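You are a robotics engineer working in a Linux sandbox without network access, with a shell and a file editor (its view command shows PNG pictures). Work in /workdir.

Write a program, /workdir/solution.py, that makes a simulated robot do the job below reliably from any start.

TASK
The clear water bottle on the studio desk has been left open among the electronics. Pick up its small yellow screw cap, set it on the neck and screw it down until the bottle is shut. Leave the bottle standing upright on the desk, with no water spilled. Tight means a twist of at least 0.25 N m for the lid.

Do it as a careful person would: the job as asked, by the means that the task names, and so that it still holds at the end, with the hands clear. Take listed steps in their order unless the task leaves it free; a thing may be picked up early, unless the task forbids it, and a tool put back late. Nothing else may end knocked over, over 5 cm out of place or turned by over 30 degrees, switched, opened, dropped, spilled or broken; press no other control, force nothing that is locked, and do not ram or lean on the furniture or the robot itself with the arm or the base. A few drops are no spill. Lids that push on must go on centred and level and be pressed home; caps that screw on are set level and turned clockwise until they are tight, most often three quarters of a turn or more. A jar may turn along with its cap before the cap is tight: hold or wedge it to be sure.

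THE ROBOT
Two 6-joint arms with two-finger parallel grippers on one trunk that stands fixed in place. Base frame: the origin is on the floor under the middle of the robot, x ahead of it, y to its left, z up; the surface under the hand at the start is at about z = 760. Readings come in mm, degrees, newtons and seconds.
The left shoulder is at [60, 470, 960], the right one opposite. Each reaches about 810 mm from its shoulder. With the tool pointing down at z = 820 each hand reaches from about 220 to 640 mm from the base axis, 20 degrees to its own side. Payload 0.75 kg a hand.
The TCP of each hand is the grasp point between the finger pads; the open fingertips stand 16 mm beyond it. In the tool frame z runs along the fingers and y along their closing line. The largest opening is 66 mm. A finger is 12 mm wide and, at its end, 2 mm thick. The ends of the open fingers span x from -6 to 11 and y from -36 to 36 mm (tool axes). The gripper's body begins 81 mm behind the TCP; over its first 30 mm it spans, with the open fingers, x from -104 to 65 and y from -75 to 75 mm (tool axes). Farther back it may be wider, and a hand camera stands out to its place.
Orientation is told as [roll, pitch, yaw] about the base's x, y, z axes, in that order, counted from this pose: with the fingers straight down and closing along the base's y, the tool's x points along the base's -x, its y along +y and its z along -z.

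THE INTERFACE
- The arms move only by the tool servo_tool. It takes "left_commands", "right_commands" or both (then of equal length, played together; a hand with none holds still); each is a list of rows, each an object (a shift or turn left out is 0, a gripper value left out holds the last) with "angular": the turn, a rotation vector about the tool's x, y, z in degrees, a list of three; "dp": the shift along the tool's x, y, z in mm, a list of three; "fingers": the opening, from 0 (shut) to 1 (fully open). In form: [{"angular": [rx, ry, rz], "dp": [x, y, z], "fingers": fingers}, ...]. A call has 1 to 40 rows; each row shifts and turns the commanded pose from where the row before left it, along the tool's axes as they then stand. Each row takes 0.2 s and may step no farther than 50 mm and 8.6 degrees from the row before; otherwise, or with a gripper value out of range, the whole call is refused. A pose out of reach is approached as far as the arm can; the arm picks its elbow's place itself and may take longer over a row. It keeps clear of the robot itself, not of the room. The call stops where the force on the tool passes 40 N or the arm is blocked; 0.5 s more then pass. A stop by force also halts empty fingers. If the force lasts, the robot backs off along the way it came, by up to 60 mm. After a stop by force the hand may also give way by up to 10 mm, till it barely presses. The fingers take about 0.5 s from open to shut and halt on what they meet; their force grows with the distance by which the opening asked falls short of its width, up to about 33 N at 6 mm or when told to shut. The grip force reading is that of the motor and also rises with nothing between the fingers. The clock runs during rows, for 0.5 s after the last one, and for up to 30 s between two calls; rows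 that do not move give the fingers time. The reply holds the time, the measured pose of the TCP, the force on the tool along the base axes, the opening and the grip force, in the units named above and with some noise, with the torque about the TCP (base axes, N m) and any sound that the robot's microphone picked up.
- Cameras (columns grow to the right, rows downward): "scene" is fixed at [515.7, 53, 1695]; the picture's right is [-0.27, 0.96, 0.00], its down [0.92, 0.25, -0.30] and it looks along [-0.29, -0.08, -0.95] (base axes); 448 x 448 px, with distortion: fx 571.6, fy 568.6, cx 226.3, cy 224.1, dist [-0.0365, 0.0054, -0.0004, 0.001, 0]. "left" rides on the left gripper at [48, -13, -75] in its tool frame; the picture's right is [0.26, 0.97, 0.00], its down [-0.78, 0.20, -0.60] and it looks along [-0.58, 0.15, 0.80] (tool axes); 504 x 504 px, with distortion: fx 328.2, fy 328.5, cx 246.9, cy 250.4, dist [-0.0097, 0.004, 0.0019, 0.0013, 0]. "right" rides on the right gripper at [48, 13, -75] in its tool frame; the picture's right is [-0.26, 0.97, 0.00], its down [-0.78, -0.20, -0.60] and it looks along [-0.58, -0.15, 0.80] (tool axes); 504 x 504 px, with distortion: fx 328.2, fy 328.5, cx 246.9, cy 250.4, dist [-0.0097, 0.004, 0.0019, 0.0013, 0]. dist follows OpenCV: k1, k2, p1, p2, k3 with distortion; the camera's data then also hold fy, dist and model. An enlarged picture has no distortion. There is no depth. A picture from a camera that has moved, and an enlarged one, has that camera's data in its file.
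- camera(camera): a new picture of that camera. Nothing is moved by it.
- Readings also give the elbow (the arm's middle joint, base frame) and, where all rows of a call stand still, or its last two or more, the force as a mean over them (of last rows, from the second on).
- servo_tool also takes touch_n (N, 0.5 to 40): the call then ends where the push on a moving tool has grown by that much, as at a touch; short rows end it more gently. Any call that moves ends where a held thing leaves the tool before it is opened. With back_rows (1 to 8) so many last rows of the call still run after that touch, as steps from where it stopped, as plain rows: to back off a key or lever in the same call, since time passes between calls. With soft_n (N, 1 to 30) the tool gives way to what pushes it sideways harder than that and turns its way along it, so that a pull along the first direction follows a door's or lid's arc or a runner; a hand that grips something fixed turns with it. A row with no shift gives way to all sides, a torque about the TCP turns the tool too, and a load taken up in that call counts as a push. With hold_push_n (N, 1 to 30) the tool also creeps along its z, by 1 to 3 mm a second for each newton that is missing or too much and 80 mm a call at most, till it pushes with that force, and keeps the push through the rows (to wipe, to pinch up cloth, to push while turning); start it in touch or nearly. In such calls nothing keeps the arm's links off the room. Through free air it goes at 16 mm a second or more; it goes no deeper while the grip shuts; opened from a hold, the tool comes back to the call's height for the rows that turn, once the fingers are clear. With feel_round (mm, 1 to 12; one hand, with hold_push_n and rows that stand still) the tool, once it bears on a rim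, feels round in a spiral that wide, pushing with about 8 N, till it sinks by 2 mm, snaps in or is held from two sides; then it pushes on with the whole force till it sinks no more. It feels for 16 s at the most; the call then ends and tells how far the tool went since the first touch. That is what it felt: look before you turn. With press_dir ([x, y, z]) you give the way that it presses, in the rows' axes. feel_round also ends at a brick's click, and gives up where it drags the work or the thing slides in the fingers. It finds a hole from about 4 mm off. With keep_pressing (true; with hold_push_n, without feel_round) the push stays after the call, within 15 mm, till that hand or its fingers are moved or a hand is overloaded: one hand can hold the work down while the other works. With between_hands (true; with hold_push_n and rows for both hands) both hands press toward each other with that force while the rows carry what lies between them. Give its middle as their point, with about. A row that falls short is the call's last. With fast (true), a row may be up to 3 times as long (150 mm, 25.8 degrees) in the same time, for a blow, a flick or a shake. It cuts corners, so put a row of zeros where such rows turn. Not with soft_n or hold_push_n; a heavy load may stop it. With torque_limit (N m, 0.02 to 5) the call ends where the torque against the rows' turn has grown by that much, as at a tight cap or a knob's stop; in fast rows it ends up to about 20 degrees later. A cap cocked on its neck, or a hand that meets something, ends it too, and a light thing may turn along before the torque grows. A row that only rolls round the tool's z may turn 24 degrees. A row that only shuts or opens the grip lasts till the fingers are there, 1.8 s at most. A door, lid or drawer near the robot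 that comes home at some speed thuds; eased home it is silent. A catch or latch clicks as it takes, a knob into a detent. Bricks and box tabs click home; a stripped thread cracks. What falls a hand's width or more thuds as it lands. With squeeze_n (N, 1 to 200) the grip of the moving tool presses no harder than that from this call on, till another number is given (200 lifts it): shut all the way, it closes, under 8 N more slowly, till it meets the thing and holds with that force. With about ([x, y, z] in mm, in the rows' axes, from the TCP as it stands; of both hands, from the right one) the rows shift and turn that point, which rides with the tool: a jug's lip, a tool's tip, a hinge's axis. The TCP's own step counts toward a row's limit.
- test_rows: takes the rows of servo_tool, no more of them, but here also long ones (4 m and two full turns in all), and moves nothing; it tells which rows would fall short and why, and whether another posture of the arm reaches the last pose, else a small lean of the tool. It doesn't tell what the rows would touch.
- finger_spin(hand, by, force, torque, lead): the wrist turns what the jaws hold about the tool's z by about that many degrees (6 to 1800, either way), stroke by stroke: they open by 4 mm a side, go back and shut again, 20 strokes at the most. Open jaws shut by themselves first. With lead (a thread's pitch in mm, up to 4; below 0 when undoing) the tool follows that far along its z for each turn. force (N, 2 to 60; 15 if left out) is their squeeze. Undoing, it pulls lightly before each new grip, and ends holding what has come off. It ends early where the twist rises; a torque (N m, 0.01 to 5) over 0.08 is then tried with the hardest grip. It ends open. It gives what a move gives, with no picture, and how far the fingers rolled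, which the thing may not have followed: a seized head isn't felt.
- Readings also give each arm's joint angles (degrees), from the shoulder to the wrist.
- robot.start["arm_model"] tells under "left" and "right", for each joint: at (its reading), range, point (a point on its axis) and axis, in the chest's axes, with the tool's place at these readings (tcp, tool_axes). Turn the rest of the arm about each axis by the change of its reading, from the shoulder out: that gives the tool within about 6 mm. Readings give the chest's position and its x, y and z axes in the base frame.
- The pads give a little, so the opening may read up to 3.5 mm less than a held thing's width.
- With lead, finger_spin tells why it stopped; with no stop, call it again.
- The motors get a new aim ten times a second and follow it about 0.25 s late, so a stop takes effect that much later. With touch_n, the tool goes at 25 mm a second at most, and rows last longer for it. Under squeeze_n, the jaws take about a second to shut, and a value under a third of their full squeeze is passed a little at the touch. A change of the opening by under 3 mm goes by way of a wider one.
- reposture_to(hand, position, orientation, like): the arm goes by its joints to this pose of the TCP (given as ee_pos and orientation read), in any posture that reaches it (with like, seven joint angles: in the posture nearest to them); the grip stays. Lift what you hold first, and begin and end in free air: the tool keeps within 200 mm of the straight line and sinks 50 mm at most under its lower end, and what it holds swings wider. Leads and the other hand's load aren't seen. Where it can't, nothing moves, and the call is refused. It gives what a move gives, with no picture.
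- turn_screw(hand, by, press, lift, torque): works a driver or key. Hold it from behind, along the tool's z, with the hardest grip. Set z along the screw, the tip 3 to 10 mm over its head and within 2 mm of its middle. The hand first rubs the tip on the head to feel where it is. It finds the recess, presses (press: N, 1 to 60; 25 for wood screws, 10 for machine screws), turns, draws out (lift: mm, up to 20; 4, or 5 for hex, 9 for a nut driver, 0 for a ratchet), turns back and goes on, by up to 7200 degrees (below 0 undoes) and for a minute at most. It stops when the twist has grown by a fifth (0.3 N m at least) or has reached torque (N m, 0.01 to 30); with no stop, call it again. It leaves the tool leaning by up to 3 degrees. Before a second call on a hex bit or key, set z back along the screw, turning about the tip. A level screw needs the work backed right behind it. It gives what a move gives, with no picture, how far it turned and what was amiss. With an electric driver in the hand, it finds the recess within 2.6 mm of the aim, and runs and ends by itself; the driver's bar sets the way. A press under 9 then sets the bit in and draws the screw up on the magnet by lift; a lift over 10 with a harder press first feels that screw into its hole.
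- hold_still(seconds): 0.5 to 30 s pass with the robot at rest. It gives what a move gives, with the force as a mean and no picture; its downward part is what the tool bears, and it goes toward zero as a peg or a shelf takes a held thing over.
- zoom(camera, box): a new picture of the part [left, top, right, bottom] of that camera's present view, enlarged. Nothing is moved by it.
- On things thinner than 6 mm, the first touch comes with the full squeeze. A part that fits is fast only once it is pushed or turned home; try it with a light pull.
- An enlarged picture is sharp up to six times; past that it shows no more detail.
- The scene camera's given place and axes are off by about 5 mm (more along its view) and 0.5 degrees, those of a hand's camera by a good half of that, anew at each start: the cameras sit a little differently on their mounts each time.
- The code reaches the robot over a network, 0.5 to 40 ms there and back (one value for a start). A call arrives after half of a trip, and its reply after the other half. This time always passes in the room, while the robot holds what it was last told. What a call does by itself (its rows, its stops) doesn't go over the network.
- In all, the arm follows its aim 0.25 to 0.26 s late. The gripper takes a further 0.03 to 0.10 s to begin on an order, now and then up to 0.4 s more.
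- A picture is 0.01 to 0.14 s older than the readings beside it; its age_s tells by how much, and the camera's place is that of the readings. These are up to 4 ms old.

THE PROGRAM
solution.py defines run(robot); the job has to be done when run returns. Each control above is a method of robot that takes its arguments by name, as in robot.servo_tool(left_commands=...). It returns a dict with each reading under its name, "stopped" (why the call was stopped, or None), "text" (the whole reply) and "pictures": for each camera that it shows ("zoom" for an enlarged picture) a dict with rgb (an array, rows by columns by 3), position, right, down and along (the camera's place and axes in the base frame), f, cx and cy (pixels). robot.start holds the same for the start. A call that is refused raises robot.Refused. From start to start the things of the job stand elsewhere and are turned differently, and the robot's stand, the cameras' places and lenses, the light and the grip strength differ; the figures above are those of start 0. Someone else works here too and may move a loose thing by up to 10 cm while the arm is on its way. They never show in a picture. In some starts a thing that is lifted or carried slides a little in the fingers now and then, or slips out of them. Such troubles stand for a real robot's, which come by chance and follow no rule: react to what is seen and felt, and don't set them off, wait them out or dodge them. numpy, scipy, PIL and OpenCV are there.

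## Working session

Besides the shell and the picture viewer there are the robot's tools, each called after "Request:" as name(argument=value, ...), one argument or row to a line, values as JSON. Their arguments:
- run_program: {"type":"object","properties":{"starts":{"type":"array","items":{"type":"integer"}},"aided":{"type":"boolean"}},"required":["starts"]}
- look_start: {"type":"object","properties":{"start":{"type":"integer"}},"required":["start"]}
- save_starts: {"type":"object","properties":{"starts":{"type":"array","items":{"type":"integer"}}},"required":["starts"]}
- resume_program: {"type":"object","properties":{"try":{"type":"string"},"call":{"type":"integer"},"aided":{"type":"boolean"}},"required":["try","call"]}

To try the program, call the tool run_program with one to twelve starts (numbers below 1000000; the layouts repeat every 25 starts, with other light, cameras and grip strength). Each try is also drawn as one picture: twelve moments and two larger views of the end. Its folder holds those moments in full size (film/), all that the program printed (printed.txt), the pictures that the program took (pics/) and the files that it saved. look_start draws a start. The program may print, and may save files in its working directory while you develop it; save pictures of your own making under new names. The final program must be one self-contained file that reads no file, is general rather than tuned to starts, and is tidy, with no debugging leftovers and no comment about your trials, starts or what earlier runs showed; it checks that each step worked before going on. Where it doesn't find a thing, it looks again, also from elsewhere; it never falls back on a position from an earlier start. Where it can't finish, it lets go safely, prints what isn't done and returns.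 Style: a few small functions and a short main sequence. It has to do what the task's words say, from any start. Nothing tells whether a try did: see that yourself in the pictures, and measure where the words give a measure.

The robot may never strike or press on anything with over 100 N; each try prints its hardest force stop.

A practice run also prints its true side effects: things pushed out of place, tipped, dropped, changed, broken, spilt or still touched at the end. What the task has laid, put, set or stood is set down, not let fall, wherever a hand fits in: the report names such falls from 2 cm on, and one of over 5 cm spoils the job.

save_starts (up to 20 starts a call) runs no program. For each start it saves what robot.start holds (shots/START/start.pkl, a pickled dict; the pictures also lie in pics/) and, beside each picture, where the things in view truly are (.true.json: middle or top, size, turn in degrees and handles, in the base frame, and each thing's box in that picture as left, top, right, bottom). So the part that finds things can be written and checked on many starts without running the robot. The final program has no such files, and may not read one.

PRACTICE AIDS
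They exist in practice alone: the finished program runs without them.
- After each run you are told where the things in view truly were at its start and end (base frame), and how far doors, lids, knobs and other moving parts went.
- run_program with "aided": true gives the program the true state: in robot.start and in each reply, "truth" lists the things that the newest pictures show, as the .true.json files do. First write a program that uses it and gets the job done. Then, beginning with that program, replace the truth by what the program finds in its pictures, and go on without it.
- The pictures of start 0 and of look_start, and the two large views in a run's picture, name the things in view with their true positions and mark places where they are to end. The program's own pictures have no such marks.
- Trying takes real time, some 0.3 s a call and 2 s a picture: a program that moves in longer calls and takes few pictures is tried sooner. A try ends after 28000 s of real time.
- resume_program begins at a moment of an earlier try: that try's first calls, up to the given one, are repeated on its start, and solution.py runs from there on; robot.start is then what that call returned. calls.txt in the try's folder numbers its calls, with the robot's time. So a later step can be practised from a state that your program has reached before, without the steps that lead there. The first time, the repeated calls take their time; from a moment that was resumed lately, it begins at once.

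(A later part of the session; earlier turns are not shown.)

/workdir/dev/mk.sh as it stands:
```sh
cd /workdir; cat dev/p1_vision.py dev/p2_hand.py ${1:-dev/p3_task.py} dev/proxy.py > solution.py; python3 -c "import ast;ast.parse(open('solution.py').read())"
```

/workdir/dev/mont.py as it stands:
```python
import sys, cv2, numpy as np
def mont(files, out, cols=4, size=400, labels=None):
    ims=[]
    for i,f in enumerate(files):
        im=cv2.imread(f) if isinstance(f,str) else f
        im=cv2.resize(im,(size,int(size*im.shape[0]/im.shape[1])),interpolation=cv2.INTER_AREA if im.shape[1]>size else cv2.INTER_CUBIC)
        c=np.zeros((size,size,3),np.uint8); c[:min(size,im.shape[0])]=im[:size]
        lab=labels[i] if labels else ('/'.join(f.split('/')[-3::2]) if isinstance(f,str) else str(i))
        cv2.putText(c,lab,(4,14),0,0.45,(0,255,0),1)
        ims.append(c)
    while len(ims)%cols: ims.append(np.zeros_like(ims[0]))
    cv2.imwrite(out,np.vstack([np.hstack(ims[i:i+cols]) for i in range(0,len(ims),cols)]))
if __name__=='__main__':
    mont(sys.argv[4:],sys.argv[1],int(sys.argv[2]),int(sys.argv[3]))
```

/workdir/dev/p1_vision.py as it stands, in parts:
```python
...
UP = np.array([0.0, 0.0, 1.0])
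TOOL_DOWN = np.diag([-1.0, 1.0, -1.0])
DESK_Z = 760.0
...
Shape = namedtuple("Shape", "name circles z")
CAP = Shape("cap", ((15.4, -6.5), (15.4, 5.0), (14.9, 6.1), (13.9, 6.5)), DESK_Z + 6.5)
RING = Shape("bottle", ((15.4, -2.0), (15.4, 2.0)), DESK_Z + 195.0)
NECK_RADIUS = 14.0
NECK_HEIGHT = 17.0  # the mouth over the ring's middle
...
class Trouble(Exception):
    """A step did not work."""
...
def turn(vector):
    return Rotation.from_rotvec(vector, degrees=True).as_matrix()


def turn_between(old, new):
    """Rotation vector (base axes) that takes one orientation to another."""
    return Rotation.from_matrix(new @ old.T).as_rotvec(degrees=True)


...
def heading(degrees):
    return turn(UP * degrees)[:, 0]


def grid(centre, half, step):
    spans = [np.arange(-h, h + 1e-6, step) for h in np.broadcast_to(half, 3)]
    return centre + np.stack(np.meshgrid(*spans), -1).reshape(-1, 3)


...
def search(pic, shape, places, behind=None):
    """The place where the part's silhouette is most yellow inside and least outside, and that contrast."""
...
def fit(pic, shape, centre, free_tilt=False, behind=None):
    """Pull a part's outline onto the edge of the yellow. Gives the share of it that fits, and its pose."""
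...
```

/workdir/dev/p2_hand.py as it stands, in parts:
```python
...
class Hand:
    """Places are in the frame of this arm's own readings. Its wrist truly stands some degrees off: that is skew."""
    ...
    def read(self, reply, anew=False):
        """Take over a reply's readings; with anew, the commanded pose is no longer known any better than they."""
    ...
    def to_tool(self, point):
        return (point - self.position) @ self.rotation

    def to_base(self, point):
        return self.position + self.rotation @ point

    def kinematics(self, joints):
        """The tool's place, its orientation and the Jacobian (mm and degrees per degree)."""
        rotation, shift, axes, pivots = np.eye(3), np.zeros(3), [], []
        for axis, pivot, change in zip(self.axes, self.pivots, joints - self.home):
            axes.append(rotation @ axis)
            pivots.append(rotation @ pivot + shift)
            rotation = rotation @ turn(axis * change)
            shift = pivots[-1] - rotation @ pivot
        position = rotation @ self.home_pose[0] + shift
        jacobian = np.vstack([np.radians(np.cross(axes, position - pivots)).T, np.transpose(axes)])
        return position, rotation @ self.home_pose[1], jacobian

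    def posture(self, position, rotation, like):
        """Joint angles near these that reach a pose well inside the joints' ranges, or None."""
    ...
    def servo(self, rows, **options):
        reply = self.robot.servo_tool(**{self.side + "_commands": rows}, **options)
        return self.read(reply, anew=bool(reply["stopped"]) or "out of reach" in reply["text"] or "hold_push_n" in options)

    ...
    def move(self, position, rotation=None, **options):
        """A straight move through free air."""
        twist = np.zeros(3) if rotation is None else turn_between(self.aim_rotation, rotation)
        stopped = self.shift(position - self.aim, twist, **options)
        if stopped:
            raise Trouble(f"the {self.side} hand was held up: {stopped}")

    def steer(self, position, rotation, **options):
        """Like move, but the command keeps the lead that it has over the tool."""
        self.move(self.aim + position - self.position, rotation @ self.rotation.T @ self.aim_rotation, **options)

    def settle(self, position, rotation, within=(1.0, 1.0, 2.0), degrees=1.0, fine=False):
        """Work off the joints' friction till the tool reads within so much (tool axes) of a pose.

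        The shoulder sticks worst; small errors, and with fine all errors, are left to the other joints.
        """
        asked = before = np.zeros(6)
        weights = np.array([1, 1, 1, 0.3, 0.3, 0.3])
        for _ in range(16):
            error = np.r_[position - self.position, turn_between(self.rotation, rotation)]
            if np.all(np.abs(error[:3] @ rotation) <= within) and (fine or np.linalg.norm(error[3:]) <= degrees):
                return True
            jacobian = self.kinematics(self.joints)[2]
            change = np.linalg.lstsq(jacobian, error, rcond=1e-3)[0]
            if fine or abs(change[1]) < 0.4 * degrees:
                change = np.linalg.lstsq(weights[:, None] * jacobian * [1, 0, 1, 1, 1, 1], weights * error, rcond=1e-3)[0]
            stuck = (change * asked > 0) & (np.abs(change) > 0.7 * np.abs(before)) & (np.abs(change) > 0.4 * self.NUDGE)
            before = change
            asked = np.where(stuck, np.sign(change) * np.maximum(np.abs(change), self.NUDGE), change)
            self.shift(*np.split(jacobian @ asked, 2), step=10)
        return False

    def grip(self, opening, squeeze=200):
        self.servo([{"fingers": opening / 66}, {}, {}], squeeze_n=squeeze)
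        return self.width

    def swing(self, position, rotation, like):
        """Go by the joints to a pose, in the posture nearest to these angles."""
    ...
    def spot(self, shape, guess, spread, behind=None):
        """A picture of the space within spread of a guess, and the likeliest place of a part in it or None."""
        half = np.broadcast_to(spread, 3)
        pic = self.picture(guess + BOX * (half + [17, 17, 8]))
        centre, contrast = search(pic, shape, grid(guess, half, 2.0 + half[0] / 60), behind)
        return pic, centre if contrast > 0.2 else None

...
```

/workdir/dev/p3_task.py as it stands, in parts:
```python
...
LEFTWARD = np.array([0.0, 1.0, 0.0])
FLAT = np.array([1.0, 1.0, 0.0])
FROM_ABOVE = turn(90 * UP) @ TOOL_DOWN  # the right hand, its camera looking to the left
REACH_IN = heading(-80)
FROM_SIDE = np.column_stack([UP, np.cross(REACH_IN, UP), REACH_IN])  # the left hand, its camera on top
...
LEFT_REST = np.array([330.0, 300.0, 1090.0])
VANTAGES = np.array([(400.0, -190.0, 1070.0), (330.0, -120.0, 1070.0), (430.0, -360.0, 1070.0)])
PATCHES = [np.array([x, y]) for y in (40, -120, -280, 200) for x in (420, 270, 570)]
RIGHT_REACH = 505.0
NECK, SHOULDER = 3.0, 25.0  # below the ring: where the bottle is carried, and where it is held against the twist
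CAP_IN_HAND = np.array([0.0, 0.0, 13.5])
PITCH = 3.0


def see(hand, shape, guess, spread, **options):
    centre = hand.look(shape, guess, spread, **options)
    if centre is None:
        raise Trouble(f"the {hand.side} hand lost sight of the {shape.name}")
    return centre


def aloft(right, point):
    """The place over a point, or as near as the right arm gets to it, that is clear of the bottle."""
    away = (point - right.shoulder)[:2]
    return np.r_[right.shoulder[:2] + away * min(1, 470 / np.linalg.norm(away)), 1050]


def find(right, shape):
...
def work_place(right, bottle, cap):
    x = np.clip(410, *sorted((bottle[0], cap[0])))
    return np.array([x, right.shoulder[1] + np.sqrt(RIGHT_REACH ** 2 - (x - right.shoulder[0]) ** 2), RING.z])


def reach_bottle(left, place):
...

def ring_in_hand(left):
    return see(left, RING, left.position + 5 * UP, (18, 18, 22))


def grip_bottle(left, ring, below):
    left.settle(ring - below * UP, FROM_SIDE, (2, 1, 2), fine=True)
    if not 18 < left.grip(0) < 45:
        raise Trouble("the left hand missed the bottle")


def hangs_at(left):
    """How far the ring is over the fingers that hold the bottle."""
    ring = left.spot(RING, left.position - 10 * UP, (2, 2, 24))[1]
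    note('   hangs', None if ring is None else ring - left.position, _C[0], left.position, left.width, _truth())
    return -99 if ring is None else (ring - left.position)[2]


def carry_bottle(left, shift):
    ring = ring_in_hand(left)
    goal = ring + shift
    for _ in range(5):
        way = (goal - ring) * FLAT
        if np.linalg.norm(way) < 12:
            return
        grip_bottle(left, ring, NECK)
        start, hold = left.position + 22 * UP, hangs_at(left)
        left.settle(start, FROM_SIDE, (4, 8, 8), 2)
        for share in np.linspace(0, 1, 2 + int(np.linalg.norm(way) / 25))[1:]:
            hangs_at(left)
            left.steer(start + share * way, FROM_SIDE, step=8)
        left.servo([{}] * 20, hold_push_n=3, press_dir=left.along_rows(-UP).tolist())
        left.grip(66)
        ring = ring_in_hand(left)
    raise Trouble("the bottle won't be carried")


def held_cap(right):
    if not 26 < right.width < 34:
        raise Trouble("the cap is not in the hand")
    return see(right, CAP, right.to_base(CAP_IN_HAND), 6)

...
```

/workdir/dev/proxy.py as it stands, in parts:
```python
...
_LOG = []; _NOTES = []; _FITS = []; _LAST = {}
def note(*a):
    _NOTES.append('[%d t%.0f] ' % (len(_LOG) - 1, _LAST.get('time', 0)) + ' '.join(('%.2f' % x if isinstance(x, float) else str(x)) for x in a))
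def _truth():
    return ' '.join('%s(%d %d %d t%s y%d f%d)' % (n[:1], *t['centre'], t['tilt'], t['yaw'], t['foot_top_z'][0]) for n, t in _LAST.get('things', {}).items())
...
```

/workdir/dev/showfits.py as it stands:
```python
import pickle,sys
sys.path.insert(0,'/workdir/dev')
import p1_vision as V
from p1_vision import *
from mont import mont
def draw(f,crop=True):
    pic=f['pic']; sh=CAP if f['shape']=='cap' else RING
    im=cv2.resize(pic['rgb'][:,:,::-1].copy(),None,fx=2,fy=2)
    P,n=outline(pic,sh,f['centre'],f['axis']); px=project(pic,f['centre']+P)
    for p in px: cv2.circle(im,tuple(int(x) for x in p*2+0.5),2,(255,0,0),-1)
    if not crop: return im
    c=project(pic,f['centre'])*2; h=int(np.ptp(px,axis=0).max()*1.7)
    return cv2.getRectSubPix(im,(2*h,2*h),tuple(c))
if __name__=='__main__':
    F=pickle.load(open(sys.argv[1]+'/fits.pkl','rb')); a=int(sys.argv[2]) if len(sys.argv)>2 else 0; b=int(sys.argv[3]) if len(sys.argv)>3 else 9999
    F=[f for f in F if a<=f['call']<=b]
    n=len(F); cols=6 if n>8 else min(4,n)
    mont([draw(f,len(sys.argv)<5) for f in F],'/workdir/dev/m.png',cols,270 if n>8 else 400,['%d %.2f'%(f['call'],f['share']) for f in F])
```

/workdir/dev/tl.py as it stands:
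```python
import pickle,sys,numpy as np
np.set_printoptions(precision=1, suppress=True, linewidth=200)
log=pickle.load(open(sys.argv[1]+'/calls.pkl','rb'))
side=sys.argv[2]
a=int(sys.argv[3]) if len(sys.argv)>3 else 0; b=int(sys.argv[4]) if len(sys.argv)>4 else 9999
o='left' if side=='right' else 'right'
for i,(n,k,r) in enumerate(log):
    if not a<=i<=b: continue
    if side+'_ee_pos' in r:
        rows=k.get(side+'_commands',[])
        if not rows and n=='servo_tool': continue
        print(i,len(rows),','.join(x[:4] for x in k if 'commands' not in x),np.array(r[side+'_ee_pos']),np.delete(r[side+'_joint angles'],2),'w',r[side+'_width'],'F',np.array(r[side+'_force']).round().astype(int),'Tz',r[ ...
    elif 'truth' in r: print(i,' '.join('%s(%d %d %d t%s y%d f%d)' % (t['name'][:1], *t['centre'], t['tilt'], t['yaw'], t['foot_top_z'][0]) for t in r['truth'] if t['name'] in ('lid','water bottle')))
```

```bash
cd /workdir; for s in 1 3; do grep -E "touch|seated|regrip|turn |let_go|grip (left|right) \(0" runs/014_start$s/notes.txt | cut -c1-200; echo; done; python3 dev/tl.py runs/014_start4 left 48 66 | cut -c1-200
```

```text
[21 t25]   grip left (0,) {} 21.70 force 32.90
[59 t60]   grip right (0,) {} 30.60 force 33.70
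[66 t68]   grip left (0,) {} 21.90 force 33.30
[96 t92]   grip left (0,) {} 34.20 force 32.40
[119 t112] touch [ 0.5  0.1 17.9] [357.8 -76.5 990.1]
[120 t117] seated 119.20 [ 1.5 -0.6 16.6] [358.8 -77.8 988.8] 0.07
[126 t125] regrip expects [358.1 -78.3 974.9]
[127 t125]   regrip r c [356.1 -78.6 976.2] tool [-1.  -1.2 12.5] c 0.84 sh [87, 87, 52] | w(359 -78 867 t0 y17 f760) l(359 -77 973 t0 y149 f966)
[128 t126]   grip right (0,) {} 30.60 force 33.10
[129 t130] turn 39.50 0.12 30.60 [359.6 -77.2 988.1] -0.01
[130 t133] turn 79.20 0.11 30.60 [360.9 -76.8 988.2] -0.05
[131 t136] turn 119.40 0.13 30.60 [362.1 -76.8 988. ] -0.19
[132 t139] turn 159.40 0.04 30.40 [361.  -77.5 987.5] -0.04
[133 t142] turn 199.40 0.07 30.40 [359.9 -77.1 987.2] 0.21
[134 t144] turn 220.70 -0.15 30.50 [359.8 -76.6 987.1] 0.17
[135 t145] turn 221.20 0.06 30.50 [360.  -76.2 987. ] -0.10
[136 t146] turn 222.60 -0.01 30.50 [360.2 -76.  987. ] -0.05
[137 t147] turn 223.40 -0.03 30.50 [360.3 -75.9 987. ] -0.10
[138 t148] turn 224.20 -0.03 30.50 [360.4 -75.8 987. ] -0.06
[139 t149] turn 225.10 0.01 30.50 [360.5 -75.7 987. ] -0.16
[140 t150] turn 226.00 0.00 30.50 [360.5 -75.7 987. ] -0.16
[141 t151] turn 226.80 -0.02 30.50 [360.6 -75.7 987. ] -0.19
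[142 t152] turn 227.60 0.01 30.50 [360.6 -75.6 987. ] -0.20
[146 t158]   let_go r c [372.  -72.  974.1] tool [-124.3  -10.    70.1] tilt [1.7 0.8] skew [-2.7 -4.2 -0.1] c 0.73 sh [74, 87, 75] | w(360 -78 867 t2 y18 f759) l(363 -75 971 t2 y-80 f963)
[147 t158]   let_go l b [386.  -68.4 949.9] tool [22.8 -1.  -3.5] c 0.47 sh [70, 70, 70] | w(360 -78 867 t2 y18 f759) l(363 -75 971 t2 y-80 f963)
[148 t158]   let_go l c None tool [33.7 -1.  -5.5] c 0.44 sh [42, 46, 42] | w(360 -78 867 t2 y18 f759) l(363 -75 971 t2 y-80 f963)
[151 t164]   let_go r c [ 363.9 -104.4  962.8] tool [-105.5   -4.1   62.6] tilt [ -1.6 -10.7] skew [-13.5  -2.6   0.4] c 0.79 sh [75, 76, 75] | w(358 -81 866 t0 y18 f760) l(358 -81 970 t0 y-80 f964)

[38 t41]   grip right (0,) {} 30.20 force 33.00
[45 t48]   grip left (0,) {} 24.00 force 33.20
[73 t72]   grip left (0,) {} 36.30 force 33.30
[86 t86] touch [-0.6 -1.  16.9] [ 439.4 -138.8  989.9]
[87 t91] seated 119.30 [-0.3 -1.6 15.6] [ 439.2 -139.4  988.6] 0.06
[91 t98] regrip expects [ 439.2 -139.5  972.3]
[92 t98]   regrip r c None tool [1.9 1.4 9.2] c 0.62 sh [57, 57, 57] | w(437 -137 866 t0 y-157 f760) l(437 -137 972 t0 y150 f965)
[93 t99]   grip right (0,) {} 30.50 force 33.00
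[94 t102] turn 39.80 0.07 30.50 [ 440.1 -138.8  985.1] -0.05
[95 t105] turn 79.90 0.10 30.40 [ 440.9 -138.7  985.1] -0.14
[96 t108] turn 119.70 0.07 30.40 [ 441.  -138.5  984.8] -0.15
[97 t110] turn 140.70 -0.09 30.40 [ 440.6 -138.6  984.7] 0.16
[98 t111] turn 142.00 -0.15 30.40 [ 440.6 -138.5  984.7] 0.19
[99 t112] turn 143.10 -0.07 30.40 [ 440.7 -138.5  984.8] 0.02
[100 t113] turn 144.20 0.00 30.40 [ 440.7 -138.4  984.7] 0.05
[101 t114] turn 145.30 -0.03 30.40 [ 440.7 -138.3  984.7] 0.04
[102 t115] turn 146.20 -0.05 30.40 [ 440.7 -138.2  984.7] 0.04
[103 t116] turn 147.20 -0.05 30.40 [ 440.7 -138.2  984.8] 0.11
[104 t117] turn 148.50 -0.14 30.40 [ 440.8 -137.5  984.7] 0.15
[105 t118] turn 149.60 -0.05 30.40 [ 440.6 -137.3  984.7] 0.03
[109 t123]   let_go r c [ 442.5 -163.3  953.6] tool [-110.8   -0.2   67.8] tilt [  2.4 -12.1] skew [-12.8  -3.5   0.1] c 0.88 sh [75, 77, 74] | w(437 -135 867 t1 y-160 f760) l(439 -135 970 t1 y1 f964)
[110 t123]   let_go l b [ 430.7 -147.1  942.9] tool [24.2  1.7 -0.3] c 0.43 sh [68, 68, 68] | w(437 -135 867 t1 y-160 f760) l(439 -135 970 t1 y1 f964)
[111 t123]   let_go l c None tool [ 41.3  -6.5 -20.4] c 0.47 sh [39, 38, 39] | w(437 -135 867 t1 y-160 f760) l(439 -135 970 t1 y1 f964)
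[114 t129]   let_go r c NOTHING at [ 440.3 -137.5  971.2] 0.16 | w(436 -135 866 t0 y-160 f760) l(436 -135 970 t0 y1 f964)

48 w(450 93 887 t2 y-20 f779) l(390 -70 766 t0 y-90 f760)
49 2  [437.8  97.4 982.6] [  27.    25.6  111.8  -61.6  -65.7 -142.8] w 23.2 F [ 14  -9 -13] Tz 0.38 ow 66.2 
50 20 hold,pres [435.9  99.3 954.7] [  27.    30.3  112.7  -58.3  -70.2 -150.6] w 23.4 F [-3  1  7] Tz 0.15 ow 66.2 
51 3 sque [436.1  99.3 955.1] [  27.    30.3  112.6  -58.2  -70.2 -150.7] w 65.9 F [0 0 2] Tz 0.12 ow 66.2 
52 w(457 94 866 t0 y-19 f760) l(390 -70 766 t0 y-90 f760)
53 2  [447.9  92.  950.2] [  27.3   30.6  109.7  -60.3  -65.3 -145.5] w 65.9 F [-12   7   5] Tz -0.17 ow 66.2 
54 1  [448.3  89.2 952.1] [  27.6   30.7  109.   -60.7  -65.  -144.7] w 65.9 F [-13   7   4] Tz -0.02 ow 66.2 
55 3 sque [448.5  88.8 952.1] [  27.6   30.7  108.9  -60.7  -65.  -144.5] w 23.2 F [-10   6   3] Tz -0.09 ow 66.2 
56 w(456 94 867 t0 y-19 f760) l(390 -70 766 t0 y-90 f760)
57 3  [447.8  88.9 951.6] [  27.5   30.3  108.7  -62.2  -64.1 -142.2] w 23.5 F [ -1   1 -12] Tz -0.12 ow 66.2 
58 3  [449.3  89.1 967.4] [  27.5   28.5  108.7  -61.9  -63.8 -141.2] w 23.1 F [  0   1 -15] Tz -0.33 ow 66.2 
59 1  [448.6  88.1 972.6] [  27.5   28.5  108.4  -61.7  -64.8 -141.9] w 23.1 F [ -2   0 -14] Tz 0.19 ow 66.2 
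60 w(458 90 887 t2 y-20 f779) l(390 -70 766 t0 y-90 f760)
61 3  [434.4  96.8 980.7] [  27.3   25.6  112.3  -61.3  -66.1 -143.7] w 23.1 F [ 14  -8 -12] Tz 0.14 ow 66.2 
62 20 hold,pres [433.2  98.4 953.4] [  27.2   30.5  113.   -57.9  -70.8 -151.1] w 23.5 F [-3  0  7] Tz 0.1 ow 66.2 
63 3 sque [432.6  98.1 952.7] [  27.2   30.6  113.   -58.1  -70.7 -150.9] w 65.8 F [-1  0 -2] Tz -0.1 ow 66.2 
64 w(455 92 866 t0 y-20 f760) l(390 -70 766 t0 y-90 f760)
65 2  [447.   90.8 950.6] [  27.6   30.8  109.7  -59.7  -65.6 -146.1] w 65.8 F [-13   8   5] Tz -0.15 ow 66.2 
66 1  [447.1  88.  950.9] [  27.8   30.8  109.1  -60.4  -65.1 -144.7] w 65.8 F [-13   7   4] Tz -0.16 ow 66.2 
```

```bash
cd /workdir; cat > dev/ori.py <<'E'
import pickle,sys,numpy as np
sys.path.insert(0,'/workdir/dev')
from p1_vision import *
np.set_printoptions(precision=1, suppress=True, linewidth=200)
log=pickle.load(open(sys.argv[1]+'/calls.pkl','rb'))
R_IN=heading(-80); FS=np.column_stack([UP, np.cross(R_IN, UP), R_IN])
for i,(n,k,r) in enumerate(log):
    if not int(sys.argv[2])<=i<=int(sys.argv[3]): continue
    if 'left_commands' in k:
        R=Rotation.from_euler('xyz',r['left_orientation'],degrees=True).as_matrix()@TOOL_DOWN
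        print(i,len(k['left_commands']),','.join(x[:4] for x in k if 'commands' not in x),np.array(r['left_ee_pos']),'rot',turn_between(FS,R),'w',r['left_width'],'F',np.array(r['left_force']).round(),(r['stopped'] or '')[:60])
    elif 'truth' in r: print(i,' '.join('%s(%d %d %d t%s y%d f%d)' % (t['name'][:1], *t['centre'], t['tilt'], t['yaw'], t['foot_top_z'][0]) for t in r['truth'] if t['name'] in ('water bottle',)))
E
python3 dev/ori.py runs/014_start4 24 56; python3 dev/ori.py runs/014_start0 88 101
```

```text
24 1  [433.3  42.6 956.3] rot [-0.7  0.7 -0.7] w 66.0 F [ 4. -4.  5.] 
25 1  [432.   43.8 953.9] rot [-0.1  0.5 -1.3] w 66.0 F [ 2. -1.  3.] 
26 3 sque [432.5  44.3 953.8] rot [-0.2  0.6 -1.1] w 23.7 F [-1. -1.  6.] 
27 w(440 47 867 t0 y-19 f760)
28 3  [433.7  45.5 954.1] rot [ 2.7  2.4 -0.2] w 23.6 F [ 14. -10. -11.] 
29 3  [431.8  44.5 968.3] rot [1.8 2.5 0.3] w 23.6 F [ 16.  -8. -12.] 
30 1  [430.6  44.4 970.7] rot [ 1.5  2.  -0.3] w 23.6 F [  2.  -3. -14.] 
31 1  [431.2  43.9 976.1] rot [ 0.6  1.1 -0.6] w 23.6 F [ -2.   1. -11.] 
32 w(441 43 889 t3 y-19 f780)
33 3  [435.   61.8 980.5] rot [ 0.2  0.8 -0.1] w 23.6 F [ 15. -11. -13.] 
34 w(445 60 894 t4 y-18 f784)
35 3  [432.6  82.5 978.2] rot [1.1 1.2 0.3] w 23.6 F [ 15. -10. -13.] 
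36 w(442 82 891 t3 y-18 f782)
37 3  [433.6 102.3 977.3] rot [ 1.3  1.  -0.3] w 23.6 F [ 15. -10. -13.] 
38 20 hold,pres [431.6 103.4 955.6] rot [-0.6 -0.9 -0.3] w 23.6 F [-0. -1.  6.] 
39 3 sque [431.3 103.4 956. ] rot [-0.7 -1.1 -0.5] w 66.1 F [-2.  0.  1.] 
40 w(450 97 866 t0 y-19 f760)
41 2  [440.7  95.8 949.8] rot [2.3 1.2 1.1] w 66.1 F [-12.   7.   5.] 
42 1  [442.5  92.6 952.9] rot [2.5 1.7 0.5] w 66.1 F [-13.   6.   4.] 
43 3 sque [442.7  92.2 953.1] rot [2.4 1.8 0.4] w 23.0 F [-10.   6.   4.] 
44 w(450 97 867 t0 y-19 f760)
45 3  [441.5  92.3 953.1] rot [ 2.8  2.3 -0.3] w 23.1 F [ -4.   1. -10.] 
46 3  [442.3  92.2 968.6] rot [ 1.6  2.4 -0.1] w 23.1 F [  1.  -1. -15.] 
47 1  [441.9  91.5 974. ] rot [ 0.8  1.4 -0.3] w 23.1 F [ -1.   0. -13.] 
48 w(450 93 887 t2 y-20 f779)
49 2  [437.8  97.4 982.6] rot [ 0.4  0.8 -0.3] w 23.2 F [ 14.  -9. -13.] 
50 20 hold,pres [435.9  99.3 954.7] rot [-1.2 -1.7 -0.2] w 23.4 F [-3.  1.  7.] 
51 3 sque [436.1  99.3 955.1] rot [-1.3 -1.8 -0.2] w 65.9 F [-0.  0.  2.] 
52 w(457 94 866 t0 y-19 f760)
53 2  [447.9  92.  950.2] rot [1.8 1.2 0.5] w 65.9 F [-12.   7.   5.] 
54 1  [448.3  89.2 952.1] rot [1.8 1.4 0.2] w 65.9 F [-13.   7.   4.] 
55 3 sque [448.5  88.8 952.1] rot [1.8 1.5 0.2] w 23.2 F [-10.   6.   3.] 
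56 w(456 94 867 t0 y-19 f760)
88 w(437 -38 888 t1 y111 f780)
89 3  [438.1 -57.7 975.3] rot [ 0.7 -0.5  0.1] w 22.6 F [-11.  14.   0.] 
90 w(435 -60 888 t1 y111 f780)
91 3  [433.5 -79.7 973.6] rot [ 0.4 -0.3  0.1] w 22.6 F [-13.  15.   1.] 
92 w(430 -83 886 t1 y111 f778)
93 4  [ 427.2 -105.   975.7] rot [ 0.5 -0.4  0.1] w 22.6 F [-13.  16.   1.] 
94 20 hold,pres [ 426.3 -106.7  954.6] rot [-0.4 -0.4 -0.4] w 22.6 F [-10.  11.   5.] 
95 3 sque [ 426.3 -106.8  954.4] rot [-0.3 -0.4 -0.4] w 65.5 F [ 0.  1. -1.] 
96 w(425 -110 866 t0 y111 f760)
97 w(425 -110 866 t0 y111 f760)
98 3  [ 432.2 -108.5  939.9] rot [ 3.6 -0.7  3.2] w 65.5 F [-1.  2.  4.] 
99 1  [ 430.2 -108.6  934.6] rot [ 4.4 -0.1  3.3] w 65.5 F [ 1. -2.  4.] 
100 3 sque [ 429.  -109.1  933.8] rot [ 4.7 -0.1  3.1] w 34.2 F [-4.  5.  4.] 
101 w(425 -110 867 t0 y110 f760)
```

```bash
cd /workdir; python3 - <<'E'
import pickle,sys
sys.path.insert(0,'/workdir/dev')
from showfits import *
ims=[];lab=[]
for s in (0,1,3):
    F=pickle.load(open(f'runs/014_start{s}/fits.pkl','rb'))
    F=[f for f in F if f['by'] in('regrip','let_go')]
    F=[F[0],F[1],F[2],F[-1]]
    ims+=[draw(f) for f in F]; lab+=['%d %s %.2f'%(f['call'],f['shape'],f['share']) for f in F]
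mont(ims,'dev/m.png',4,340,lab)
E
```

```text
(no output)
```

View /workdir/dev/m.png

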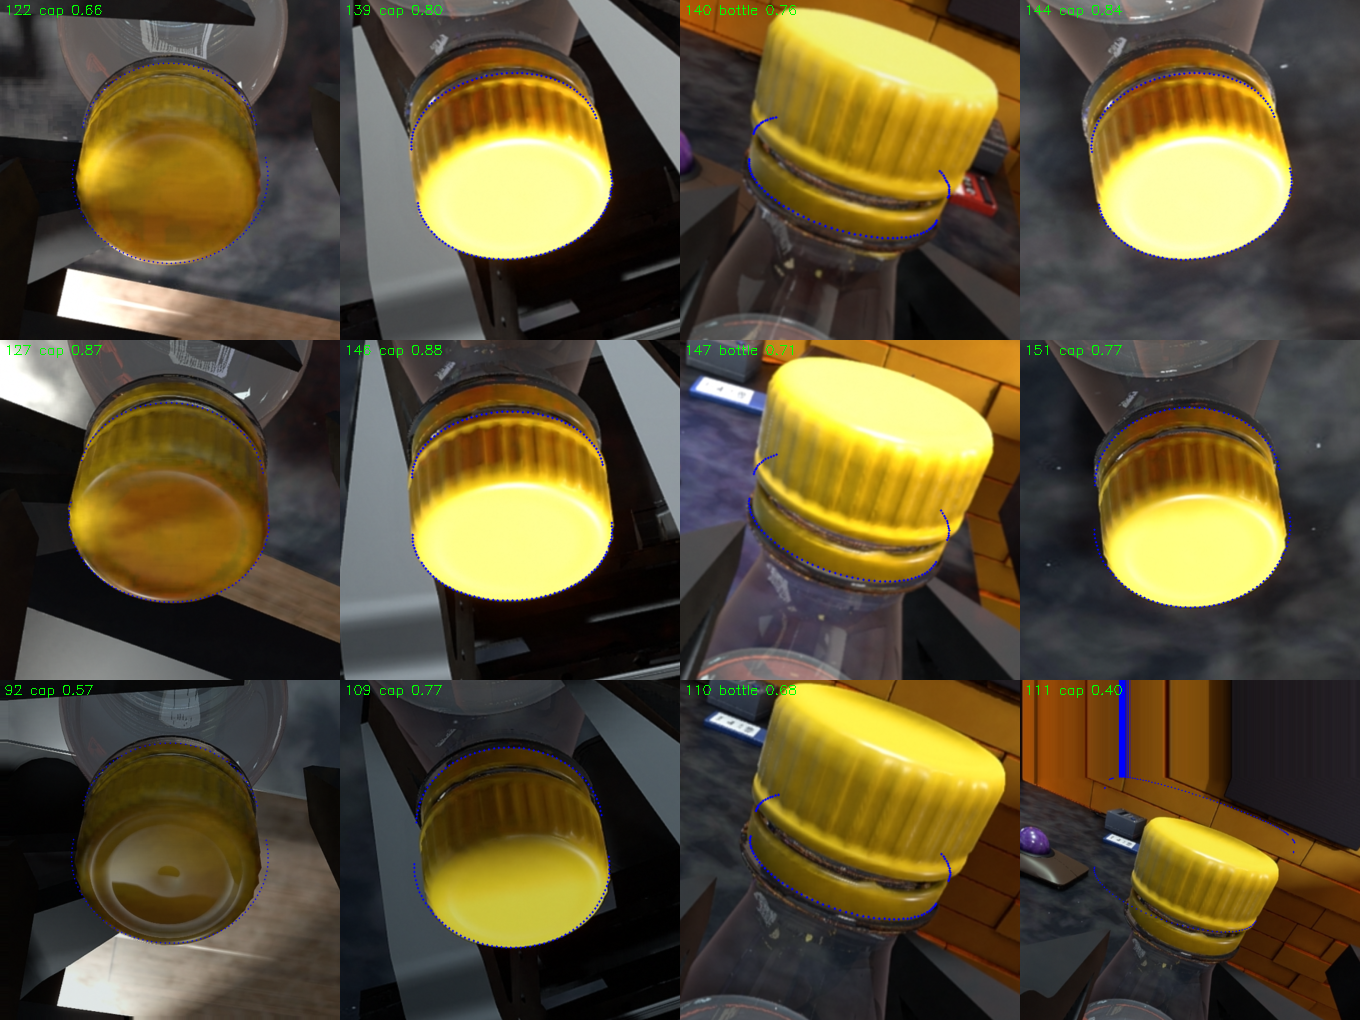

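```bash
cd /workdir; cat dev/p1_vision.py dev/p2_hand.py dev/p3_task.py > /tmp/sol.py; python3 - <<'E'
import sys,pickle
sys.path.insert(0,'/tmp')
from sol import *
np.set_printoptions(precision=1,suppress=True,linewidth=200)
class R: start=pickle.load(open('shots/0/start.pkl','rb'))
right=Hand(R,'right'); left=Hand(R,'left')
print(right.limits, right.shoulder, right.pivots)
d=heading(50)
for z in (780,810,875,985,1030):
  out=[]
  for tilt in (0,10,20,30,40):
    rot=turn(np.cross(d,UP)*tilt)@FROM_ABOVE
    q=np.array([52,32,92,0,58,-37.]); r=450
    while r<800:
        n=right.posture(np.r_[right.shoulder[:2]+d[:2]*r,z],rot,q)
        if n is None: break
        q=n; r+=5
    out.append((r-5,q.round()[1:3]))
  print(z,out)
E
```

```text
[[-175.  175.]
 [-104.   70.]
 [   2.  178.]
 [-175.  175.]
 [-105.  126.]
 [-175.  175.]] [  59.8 -470.   960. ] [[  59.8 -470.   911.9]
 [  59.8 -470.   960. ]
 [ 135.9 -334.4 1223.4]
 [ 232.2 -162.9 1260. ]
 [ 280.3  -77.3 1278.4]
 [ 279.7  -78.4 1173.6]]
780 [(590, array([64., 37.])), (625, array([64., 37.])), (655, array([64., 40.])), (685, array([65., 41.])), (705, array([64., 47.]))]
810 [(595, array([64., 31.])), (630, array([65., 31.])), (660, array([63., 35.])), (690, array([64., 37.])), (715, array([64., 40.]))]
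875 [(590, array([61., 26.])), (625, array([61., 26.])), (660, array([61., 26.])), (695, array([64., 25.])), (725, array([65., 27.]))]
985 [(560, array([52., 22.])), (595, array([51., 23.])), (635, array([56., 17.])), (670, array([55., 21.])), (705, array([56., 22.]))]
1030 [(540, array([47., 21.])), (575, array([47., 23.])), (615, array([50., 19.])), (655, array([54., 13.])), (690, array([53., 20.]))]
```

```bash
cd /workdir; python3 - <<'E'
p='/workdir/dev/p1_vision.py'; s=open(p).read()
s=s.replace('''NECK_RADIUS = 14.0''','''SHUT = Shape("capped neck", ((14.8, -13.0), *CAP.circles), DESK_Z + 210.0)
NECK_RADIUS = 14.0''')
open(p,'w').write(s)
E
python3 - <<'E'
import pickle,sys
sys.path.insert(0,'/workdir/dev')
from p1_vision import *
import p1_vision as V
np.set_printoptions(precision=1,suppress=True,linewidth=200)
for s in (0,1,3):
    F=pickle.load(open(f'/workdir/runs/014_start{s}/fits.pkl','rb'))
    F=[f for f in F if f['by'] in('regrip','let_go') and f['shape']=='cap' and f['pic']['along'][2]<-0.7]
    for f in F:
        for bot in ((14.8,-13),(14.8,-14),(15.2,-13)):
            S=V.Shape('s',(bot,*CAP.circles),0)
            c,k=search(f['pic'],S,grid(f['guess'],f['spread'],2.0))
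            r=[fit(f['pic'],S,c+far*(c-f['pic']['position']),t) for t in (False,True) for far in (0,0.08,-0.08)]
            a=max(r[:3],key=lambda x:x.share); b=max(r[3:],key=lambda x:x.share)
            print(s,f['call'],bot,'%.2f'%k,[int(100*x.share) for x in r],a.centre-f['guess'],b.centre-f['guess'],np.degrees(b.axis[:2]))
E
```

```text
0 122 (14.8, -13) 0.92 [87, 87, 87, 93, 91, 90] [-1.8 -0.9  0.4] [-2.4 -1.   0.1] [-4.3  1.2]
0 122 (14.8, -14) 0.93 [88, 88, 88, 88, 87, 88] [-2.4 -1.  -0.2] [-2.6 -1.1 -0.4] [-2.   1.7]
0 122 (15.2, -13) 0.93 [92, 92, 92, 94, 92, 94] [-2.4 -1.  -0.2] [-2.6 -1.1 -0.4] [-2.3  1.5]
0 139 (14.8, -13) 0.69 [91, 91, 91, 93, 66, 92] [-3.8 -0.3 -2.8] [-3.9 -0.6 -2.5] [-0.8  0.8]
0 139 (14.8, -14) 0.68 [84, 84, 84, 91, 90, 89] [-3.7  2.7 -5.2] [-3.8  1.8 -4.1] [-0.3  2.7]
0 139 (15.2, -13) 0.67 [92, 51, 92, 89, 68, 91] [-3.8  1.3 -4.1] [-3.7  1.3 -4.1] [0.4 0.2]
0 144 (14.8, -13) 0.72 [92, 57, 92, 95, 75, 95] [-6.  -0.3  1.1] [-6.  -0.3  1.1] [-0.9 -0.2]
0 144 (14.8, -14) 0.72 [84, 84, 85, 90, 91, 90] [-6.   2.7 -1.1] [-6.   2.2 -0.5] [-1.   1.5]
0 144 (15.2, -13) 0.72 [98, 57, 98, 97, 73, 96] [-6.   1.   0.1] [-6.   1.   0.2] [-0.6  0.4]
1 127 (14.8, -13) 0.86 [85, 66, 85, 80, 73, 81] [-0.5  0.1  2.7] [0.2 0.1 3. ] [ 3.9 -1.1]
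1 127 (14.8, -14) 0.88 [90, 91, 89, 90, 89, 89] [-1.3 -0.1  2. ] [-1.1 -0.   2. ] [ 0.8 -0.2]
1 127 (15.2, -13) 0.89 [93, 93, 92, 93, 92, 93] [-1.1 -0.1  2.1] [-1.   0.   2.1] [1.5 0.9]
1 146 (14.8, -13) 0.78 [97, 50, 98, 96, 73, 96] [10.3  2.3 -1.2] [10.4  2.1 -1. ] [1.2 1. ]
1 146 (14.8, -14) 0.78 [89, 43, 90, 94, 75, 94] [10.8  5.6 -3.6] [10.9  4.9 -2.8] [2.1 2.5]
1 146 (15.2, -13) 0.79 [98, 50, 98, 96, 73, 96] [10.6  4.  -2.4] [10.7  3.9 -2.3] [1.3 0.5]
1 151 (14.8, -13) 0.86 [94, 56, 94, 88, 74, 88] [ 8.  -3.3  0.5] [ 8.  -2.9  0.1] [-1.  -1.2]
1 151 (14.8, -14) 0.86 [86, 86, 86, 85, 85, 85] [ 8.4 -0.3 -1.7] [ 8.4 -0.4 -1.5] [-0.6  0.6]
1 151 (15.2, -13) 0.87 [95, 57, 95, 93, 73, 95] [ 8.2 -2.  -0.5] [ 8.2 -2.1 -0.3] [-0.5  0.2]
3 92 (14.8, -13) 0.62 [88, 60, 88, 92, 52, 92] [-1.3 -0.4  0.2] [-1.9 -0.6  0.1] [-5.7  2. ]
3 92 (14.8, -14) 0.63 [87, 49, 87, 93, 53, 93] [-1.8 -0.5 -0.4] [-2.4 -0.6 -0.6] [-4.4  2.9]
3 92 (15.2, -13) 0.62 [89, 43, 89, 93, 46, 94] [-1.9 -0.5 -0.4] [-2.3 -0.6 -0.5] [-3.8  2. ]
3 109 (14.8, -13) 0.93 [98, 98, 98, 98, 98, 98] [-0.6  1.8 -2.6] [-0.7  1.7 -2.5] [-0.3  0.4]
3 109 (14.8, -14) 0.93 [88, 88, 88, 95, 95, 95] [-0.4  4.8 -4.9] [-0.5  4.1 -4. ] [-0.2  2.2]
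3 109 (15.2, -13) 0.93 [98, 98, 98, 98, 98, 98] [-0.5  3.4 -3.8] [-0.5  3.4 -3.8] [0.2 0.4]
```

```bash
cd /workdir; sed -i 's/((14.8, -13.0), \*CAP.circles)/((15.2, -13.0), *CAP.circles)/' dev/p1_vision.py; python3 - <<'E'
p='/workdir/dev/p3_task.py'; s=open(p).read()
head=s[:s.index('def ring_in_hand')]
head=head.replace("PITCH = 3.0\n","PITCH = 3.0\nWAITING_Y = -320.0  # where the right hand keeps out of the bottle's way\n").replace("for y in (40, -120, -280, 200)","for y in (40, -120, -280, 200, -440)")
tail='''def ring_in_hand(left):
    return see(left, RING, left.position + 5 * UP, (18, 18, 22))


def grip_bottle(left, ring, below):
    left.settle(ring - below * UP, FROM_SIDE, (2, 1, 2), fine=True)
    if not 18 < left.grip(0) < 45:
        raise Trouble("the left hand missed the bottle")


def hangs_at(left):
    """How far the ring is over the fingers that hold the bottle."""
    ring = left.spot(RING, left.position - 10 * UP, (2, 2, 24))[1]
    note('   hangs', None if ring is None else ring - left.position, _C[0], left.position, left.width, _truth())
    return -30.0 if ring is None else (ring - left.position)[2]


def lift_over(left, way):
    """Lift the gripped bottle a little, take it along this way and stand it down; early if it slides."""
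    start, rotation, hold = left.position, left.rotation, hangs_at(left)
    left.settle(start + 22 * UP, rotation, (4, 8, 8), 2)
    slid = hold - hangs_at(left)
    for share in np.linspace(0, 1, 2 + int(np.linalg.norm(way) / 25))[1:]:
        if slid > 8 or left.shift(*left.error(start + 22 * UP + share * way, rotation), step=8):
            break
        slid = hold - hangs_at(left)
    if left.width > 15:
        left.settle(np.r_[left.position[:2], start[2] + np.clip(slid, 0, 22) - 2], rotation, (3, 5, 5), 1.2)
    left.grip(66)


def carry_bottle(left, shift):
    ring = ring_in_hand(left)
    goal = ring + shift
    for _ in range(6):
        way = (goal - ring) * FLAT
        if np.linalg.norm(way) < 18:
            return ring
        grip_bottle(left, ring, NECK)
        lift_over(left, way)
        ring = ring_in_hand(left)
    raise Trouble("the bottle won't be carried")


def holds_cap(right):
    return 26 < right.width < 34


def held_cap(right):
    if not holds_cap(right):
        raise Trouble("the cap is not in the hand")
    return see(right, CAP, right.to_base(CAP_IN_HAND), 6)


def grip_cap(right, shape, cap, rotation):
    for _ in range(3):
        right.settle(cap - rotation @ CAP_IN_HAND, rotation, (0.7, 0.8, 1), fine=True)
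        cap = see(right, shape, cap, 6)
        if np.all(np.abs(right.to_tool(cap) - CAP_IN_HAND) < 1.5):
            break
    right.grip(0)


def pick_cap(right, cap):
    right.move(aloft(right, cap - 100 * LEFTWARD), FROM_ABOVE)
    right.move(cap - 100 * LEFTWARD + 110 * UP)
    cap = see(right, CAP, cap, 40)
    for back, above, spread in ((100, 50, 12), (0, 45, 10), (0, 25, 6)):
        right.move(cap - back * LEFTWARD + above * UP, FROM_ABOVE)
        right.settle(cap - back * LEFTWARD + above * UP, FROM_ABOVE, (2, 2, 4))
        cap = see(right, CAP, cap, spread, level=back > 0)
    right.steer(cap - FROM_ABOVE @ CAP_IN_HAND, FROM_ABOVE, step=5)
    grip_cap(right, CAP, cap, FROM_ABOVE)
    right.move(right.aim + 35 * UP, step=10)
    held_cap(right)


def twist_cap(right, by, **options):
    """Turn the held cap clockwise along its thread. Tells how far it went, and whether the twist stopped it."""
    before, down = right.joints[5], right.aim_rotation[:, 2]
    stopped = right.shift(by * PITCH / 360 * down, by * down, pace=5, **options)
    if not holds_cap(right):
        raise Trouble("the cap has left the fingers")
    return right.joints[5] - before, stopped


def set_cap(right, place):
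    right.move(np.r_[right.aim[:2], place[2] + 75])
    right.move(place - 110 * LEFTWARD + 75 * UP)
    ring = see(right, RING, place, 40, behind=held_cap(right))
    right.move(ring + 5 * LEFTWARD + 65 * UP, FROM_ABOVE)
    right.settle(ring + 5 * LEFTWARD + 56 * UP, FROM_ABOVE, (3, 3, 5), 1.5)
    for _ in range(6):
        cap = held_cap(right)
        ring = see(right, RING, ring, 8, behind=cap)
        if np.linalg.norm((cap - ring)[:2]) < 1.5 and (cap - ring)[2] < 35:
            break
        right.settle(ring + 30 * UP - FROM_ABOVE @ right.to_tool(cap), FROM_ABOVE, (0.8, 0.8, 3), fine=True)
    in_hand = right.to_tool(cap)
    right.servo([{}] * 10, hold_push_n=3)
    note('touch', right.to_base(in_hand) - ring, right.position)
    turned, stopped = twist_cap(right, 120, hold_push_n=3, torque_limit=0.25, about=in_hand.tolist())
    note('seated', turned, right.to_base(in_hand) - ring, right.position, right.twist)
    if (right.to_base(in_hand) - ring)[2] > 21:
        raise Trouble("the cap doesn't drop onto the thread")
    return right.to_base(in_hand)


def regrip(right, cap):
    position, rotation = right.position, right.rotation
    right.grip(50)
    right.settle(position, rotation, (3, 3, 3), fine=True)
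    back = right.joints[5] + 165
    right.shift(twist=-back * right.aim_rotation[:, 2], pace=20)
    note('regrip expects', cap, 'free twist', right.twist)
    grip_cap(right, SHUT, cap, turn(back * UP) @ rotation)


def screw_down(right, cap):
    turned, twists = 0, []
    regrip(right, cap)
    while turned < 900:
        if right.joints[5] > (165 if twists else 125):
            regrip(right, right.to_base(CAP_IN_HAND))
        by, stopped = twist_cap(right, 4, rest=3) if twists else twist_cap(right, 40, rest=3, torque_limit=0.25)
        turned += by
        note('turn', turned, right.twist, right.width, right.position, _LOG[-1][2]['left_wrist_torque'][2])
        if twists: left_look(right)
        twists = twists + [right.twist] if stopped or right.twist > 0.17 else []
        if twists and (max(twists) > 0.5 or len(twists) > 8):
            return max(twists)
    raise Trouble("the cap doesn't get tight")


def left_look(right):
    if 'things' in _LAST: right.robot.zoom(camera='right', box=[200, 200, 300, 300]); note('      ', _truth())


def put_down_cap(right):
    right.move(right.aim + 30 * UP, FROM_ABOVE)
    right.move(np.r_[right.aim[0], WAITING_Y, right.aim[2]])
    right.move(np.r_[right.aim[:2], CAP.z + 50])
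    right.servo([{}] * 20, hold_push_n=3)


def let_go(left, right):
    position, rotation = right.position, right.rotation
    right.grip(66)
    right.steer(position + 50 * UP, rotation, step=10)
    if right.position[2] < 950:
        right.move(right.aim - 80 * LEFTWARD)
    right.move(aloft(right, right.position - 120 * LEFTWARD), FROM_ABOVE)
    left.grip(66)
    if left.position[2] < 1040:
        left.move(np.r_[(left.aim - 130 * REACH_IN)[:2], 1060], step=12)


def bring_together(left, right):
    """Take the cap in the right hand, and stand the bottle where that hand gets over it. Gives that place."""
    left.swing(LEFT_REST, TOOL_DOWN, left.home)
    bottle, cap = find(right, RING), find(right, CAP)
    place = work_place(right, bottle, cap)
    note('found', bottle, cap, 'work', place)
    right.move(VANTAGES[2])
    reach_bottle(left, bottle)
    if np.linalg.norm((bottle - cap)[:2]) < 155:
        shift = (cap[1] + 175 - bottle[1]) * LEFTWARD
        carry_bottle(left, shift)
        bottle = bottle + shift
    pick_cap(right, cap)
    right.move(np.r_[place[0], WAITING_Y, right.aim[2]])
    grip_bottle(left, carry_bottle(left, place - bottle), SHOULDER)
    return place


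def put_cap_on(left, right):
    for _ in range(4):
        try:
            return set_cap(right, bring_together(left, right))
        except Trouble as trouble:
            note('TROUBLE', trouble, _truth())
            if holds_cap(right):
                put_down_cap(right)
            let_go(left, right)
    raise Trouble("the cap is not on the bottle")


def run(robot):
    left, right = Hand(robot, "left"), Hand(robot, "right")
    screw_down(right, put_cap_on(left, right))
    cap = right.to_base(CAP_IN_HAND)
    let_go(left, right)
    see(right, SHUT, cap, 20, level=True)
'''
open(p,'w').write(head+tail)
p='/workdir/dev/p2_hand.py'; s=open(p).read()
s=s.replace('''    def kinematics(self''','''    def error(self, position, rotation):
        """The shift and the turn that the tool still lacks of a pose."""
        return position - self.position, turn_between(self.rotation, rotation)

    def kinematics(self''')
s=s.replace("error = np.r_[position - self.position, turn_between(self.rotation, rotation)]\n            if np.all","error = np.concatenate(self.error(position, rotation))\n            if np.all")
open(p,'w').write(s)
E
sh dev/mk.sh
cat > dev/sm.py <<'E'
import sys,re,glob
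for d in sorted(glob.glob(f'/workdir/runs/{sys.argv[1]}_start*'),key=lambda d:int(d.split('start')[-1])):
    L=open(d+'/notes.txt').read().split('\n')
    g=[l.split()[-1] for l in L if 'grip right (0,)' in l][:1]+[l.split()[-1] for l in L if 'grip left (0,)' in l][:1]
    tw=[l.split() for l in L if re.search(r'\] turn ',l)]
    print('==',d.split('/')[-1],'grip',g,'turned',tw[-1][3] if tw else None,'twists',' '.join(t[4] for t in tw), L[-2][:14])
    for l in L:
        if re.search(r'TROUBLE|Trouble|Error|Refused|NOTHING| None |settle \w+ False|TEXT|seated',l) and 'torque grew' not in l: print('    ',l[:int(sys.argv[2]) if len(sys.argv)>2 else 200])
E
```

```text
(no output)
```

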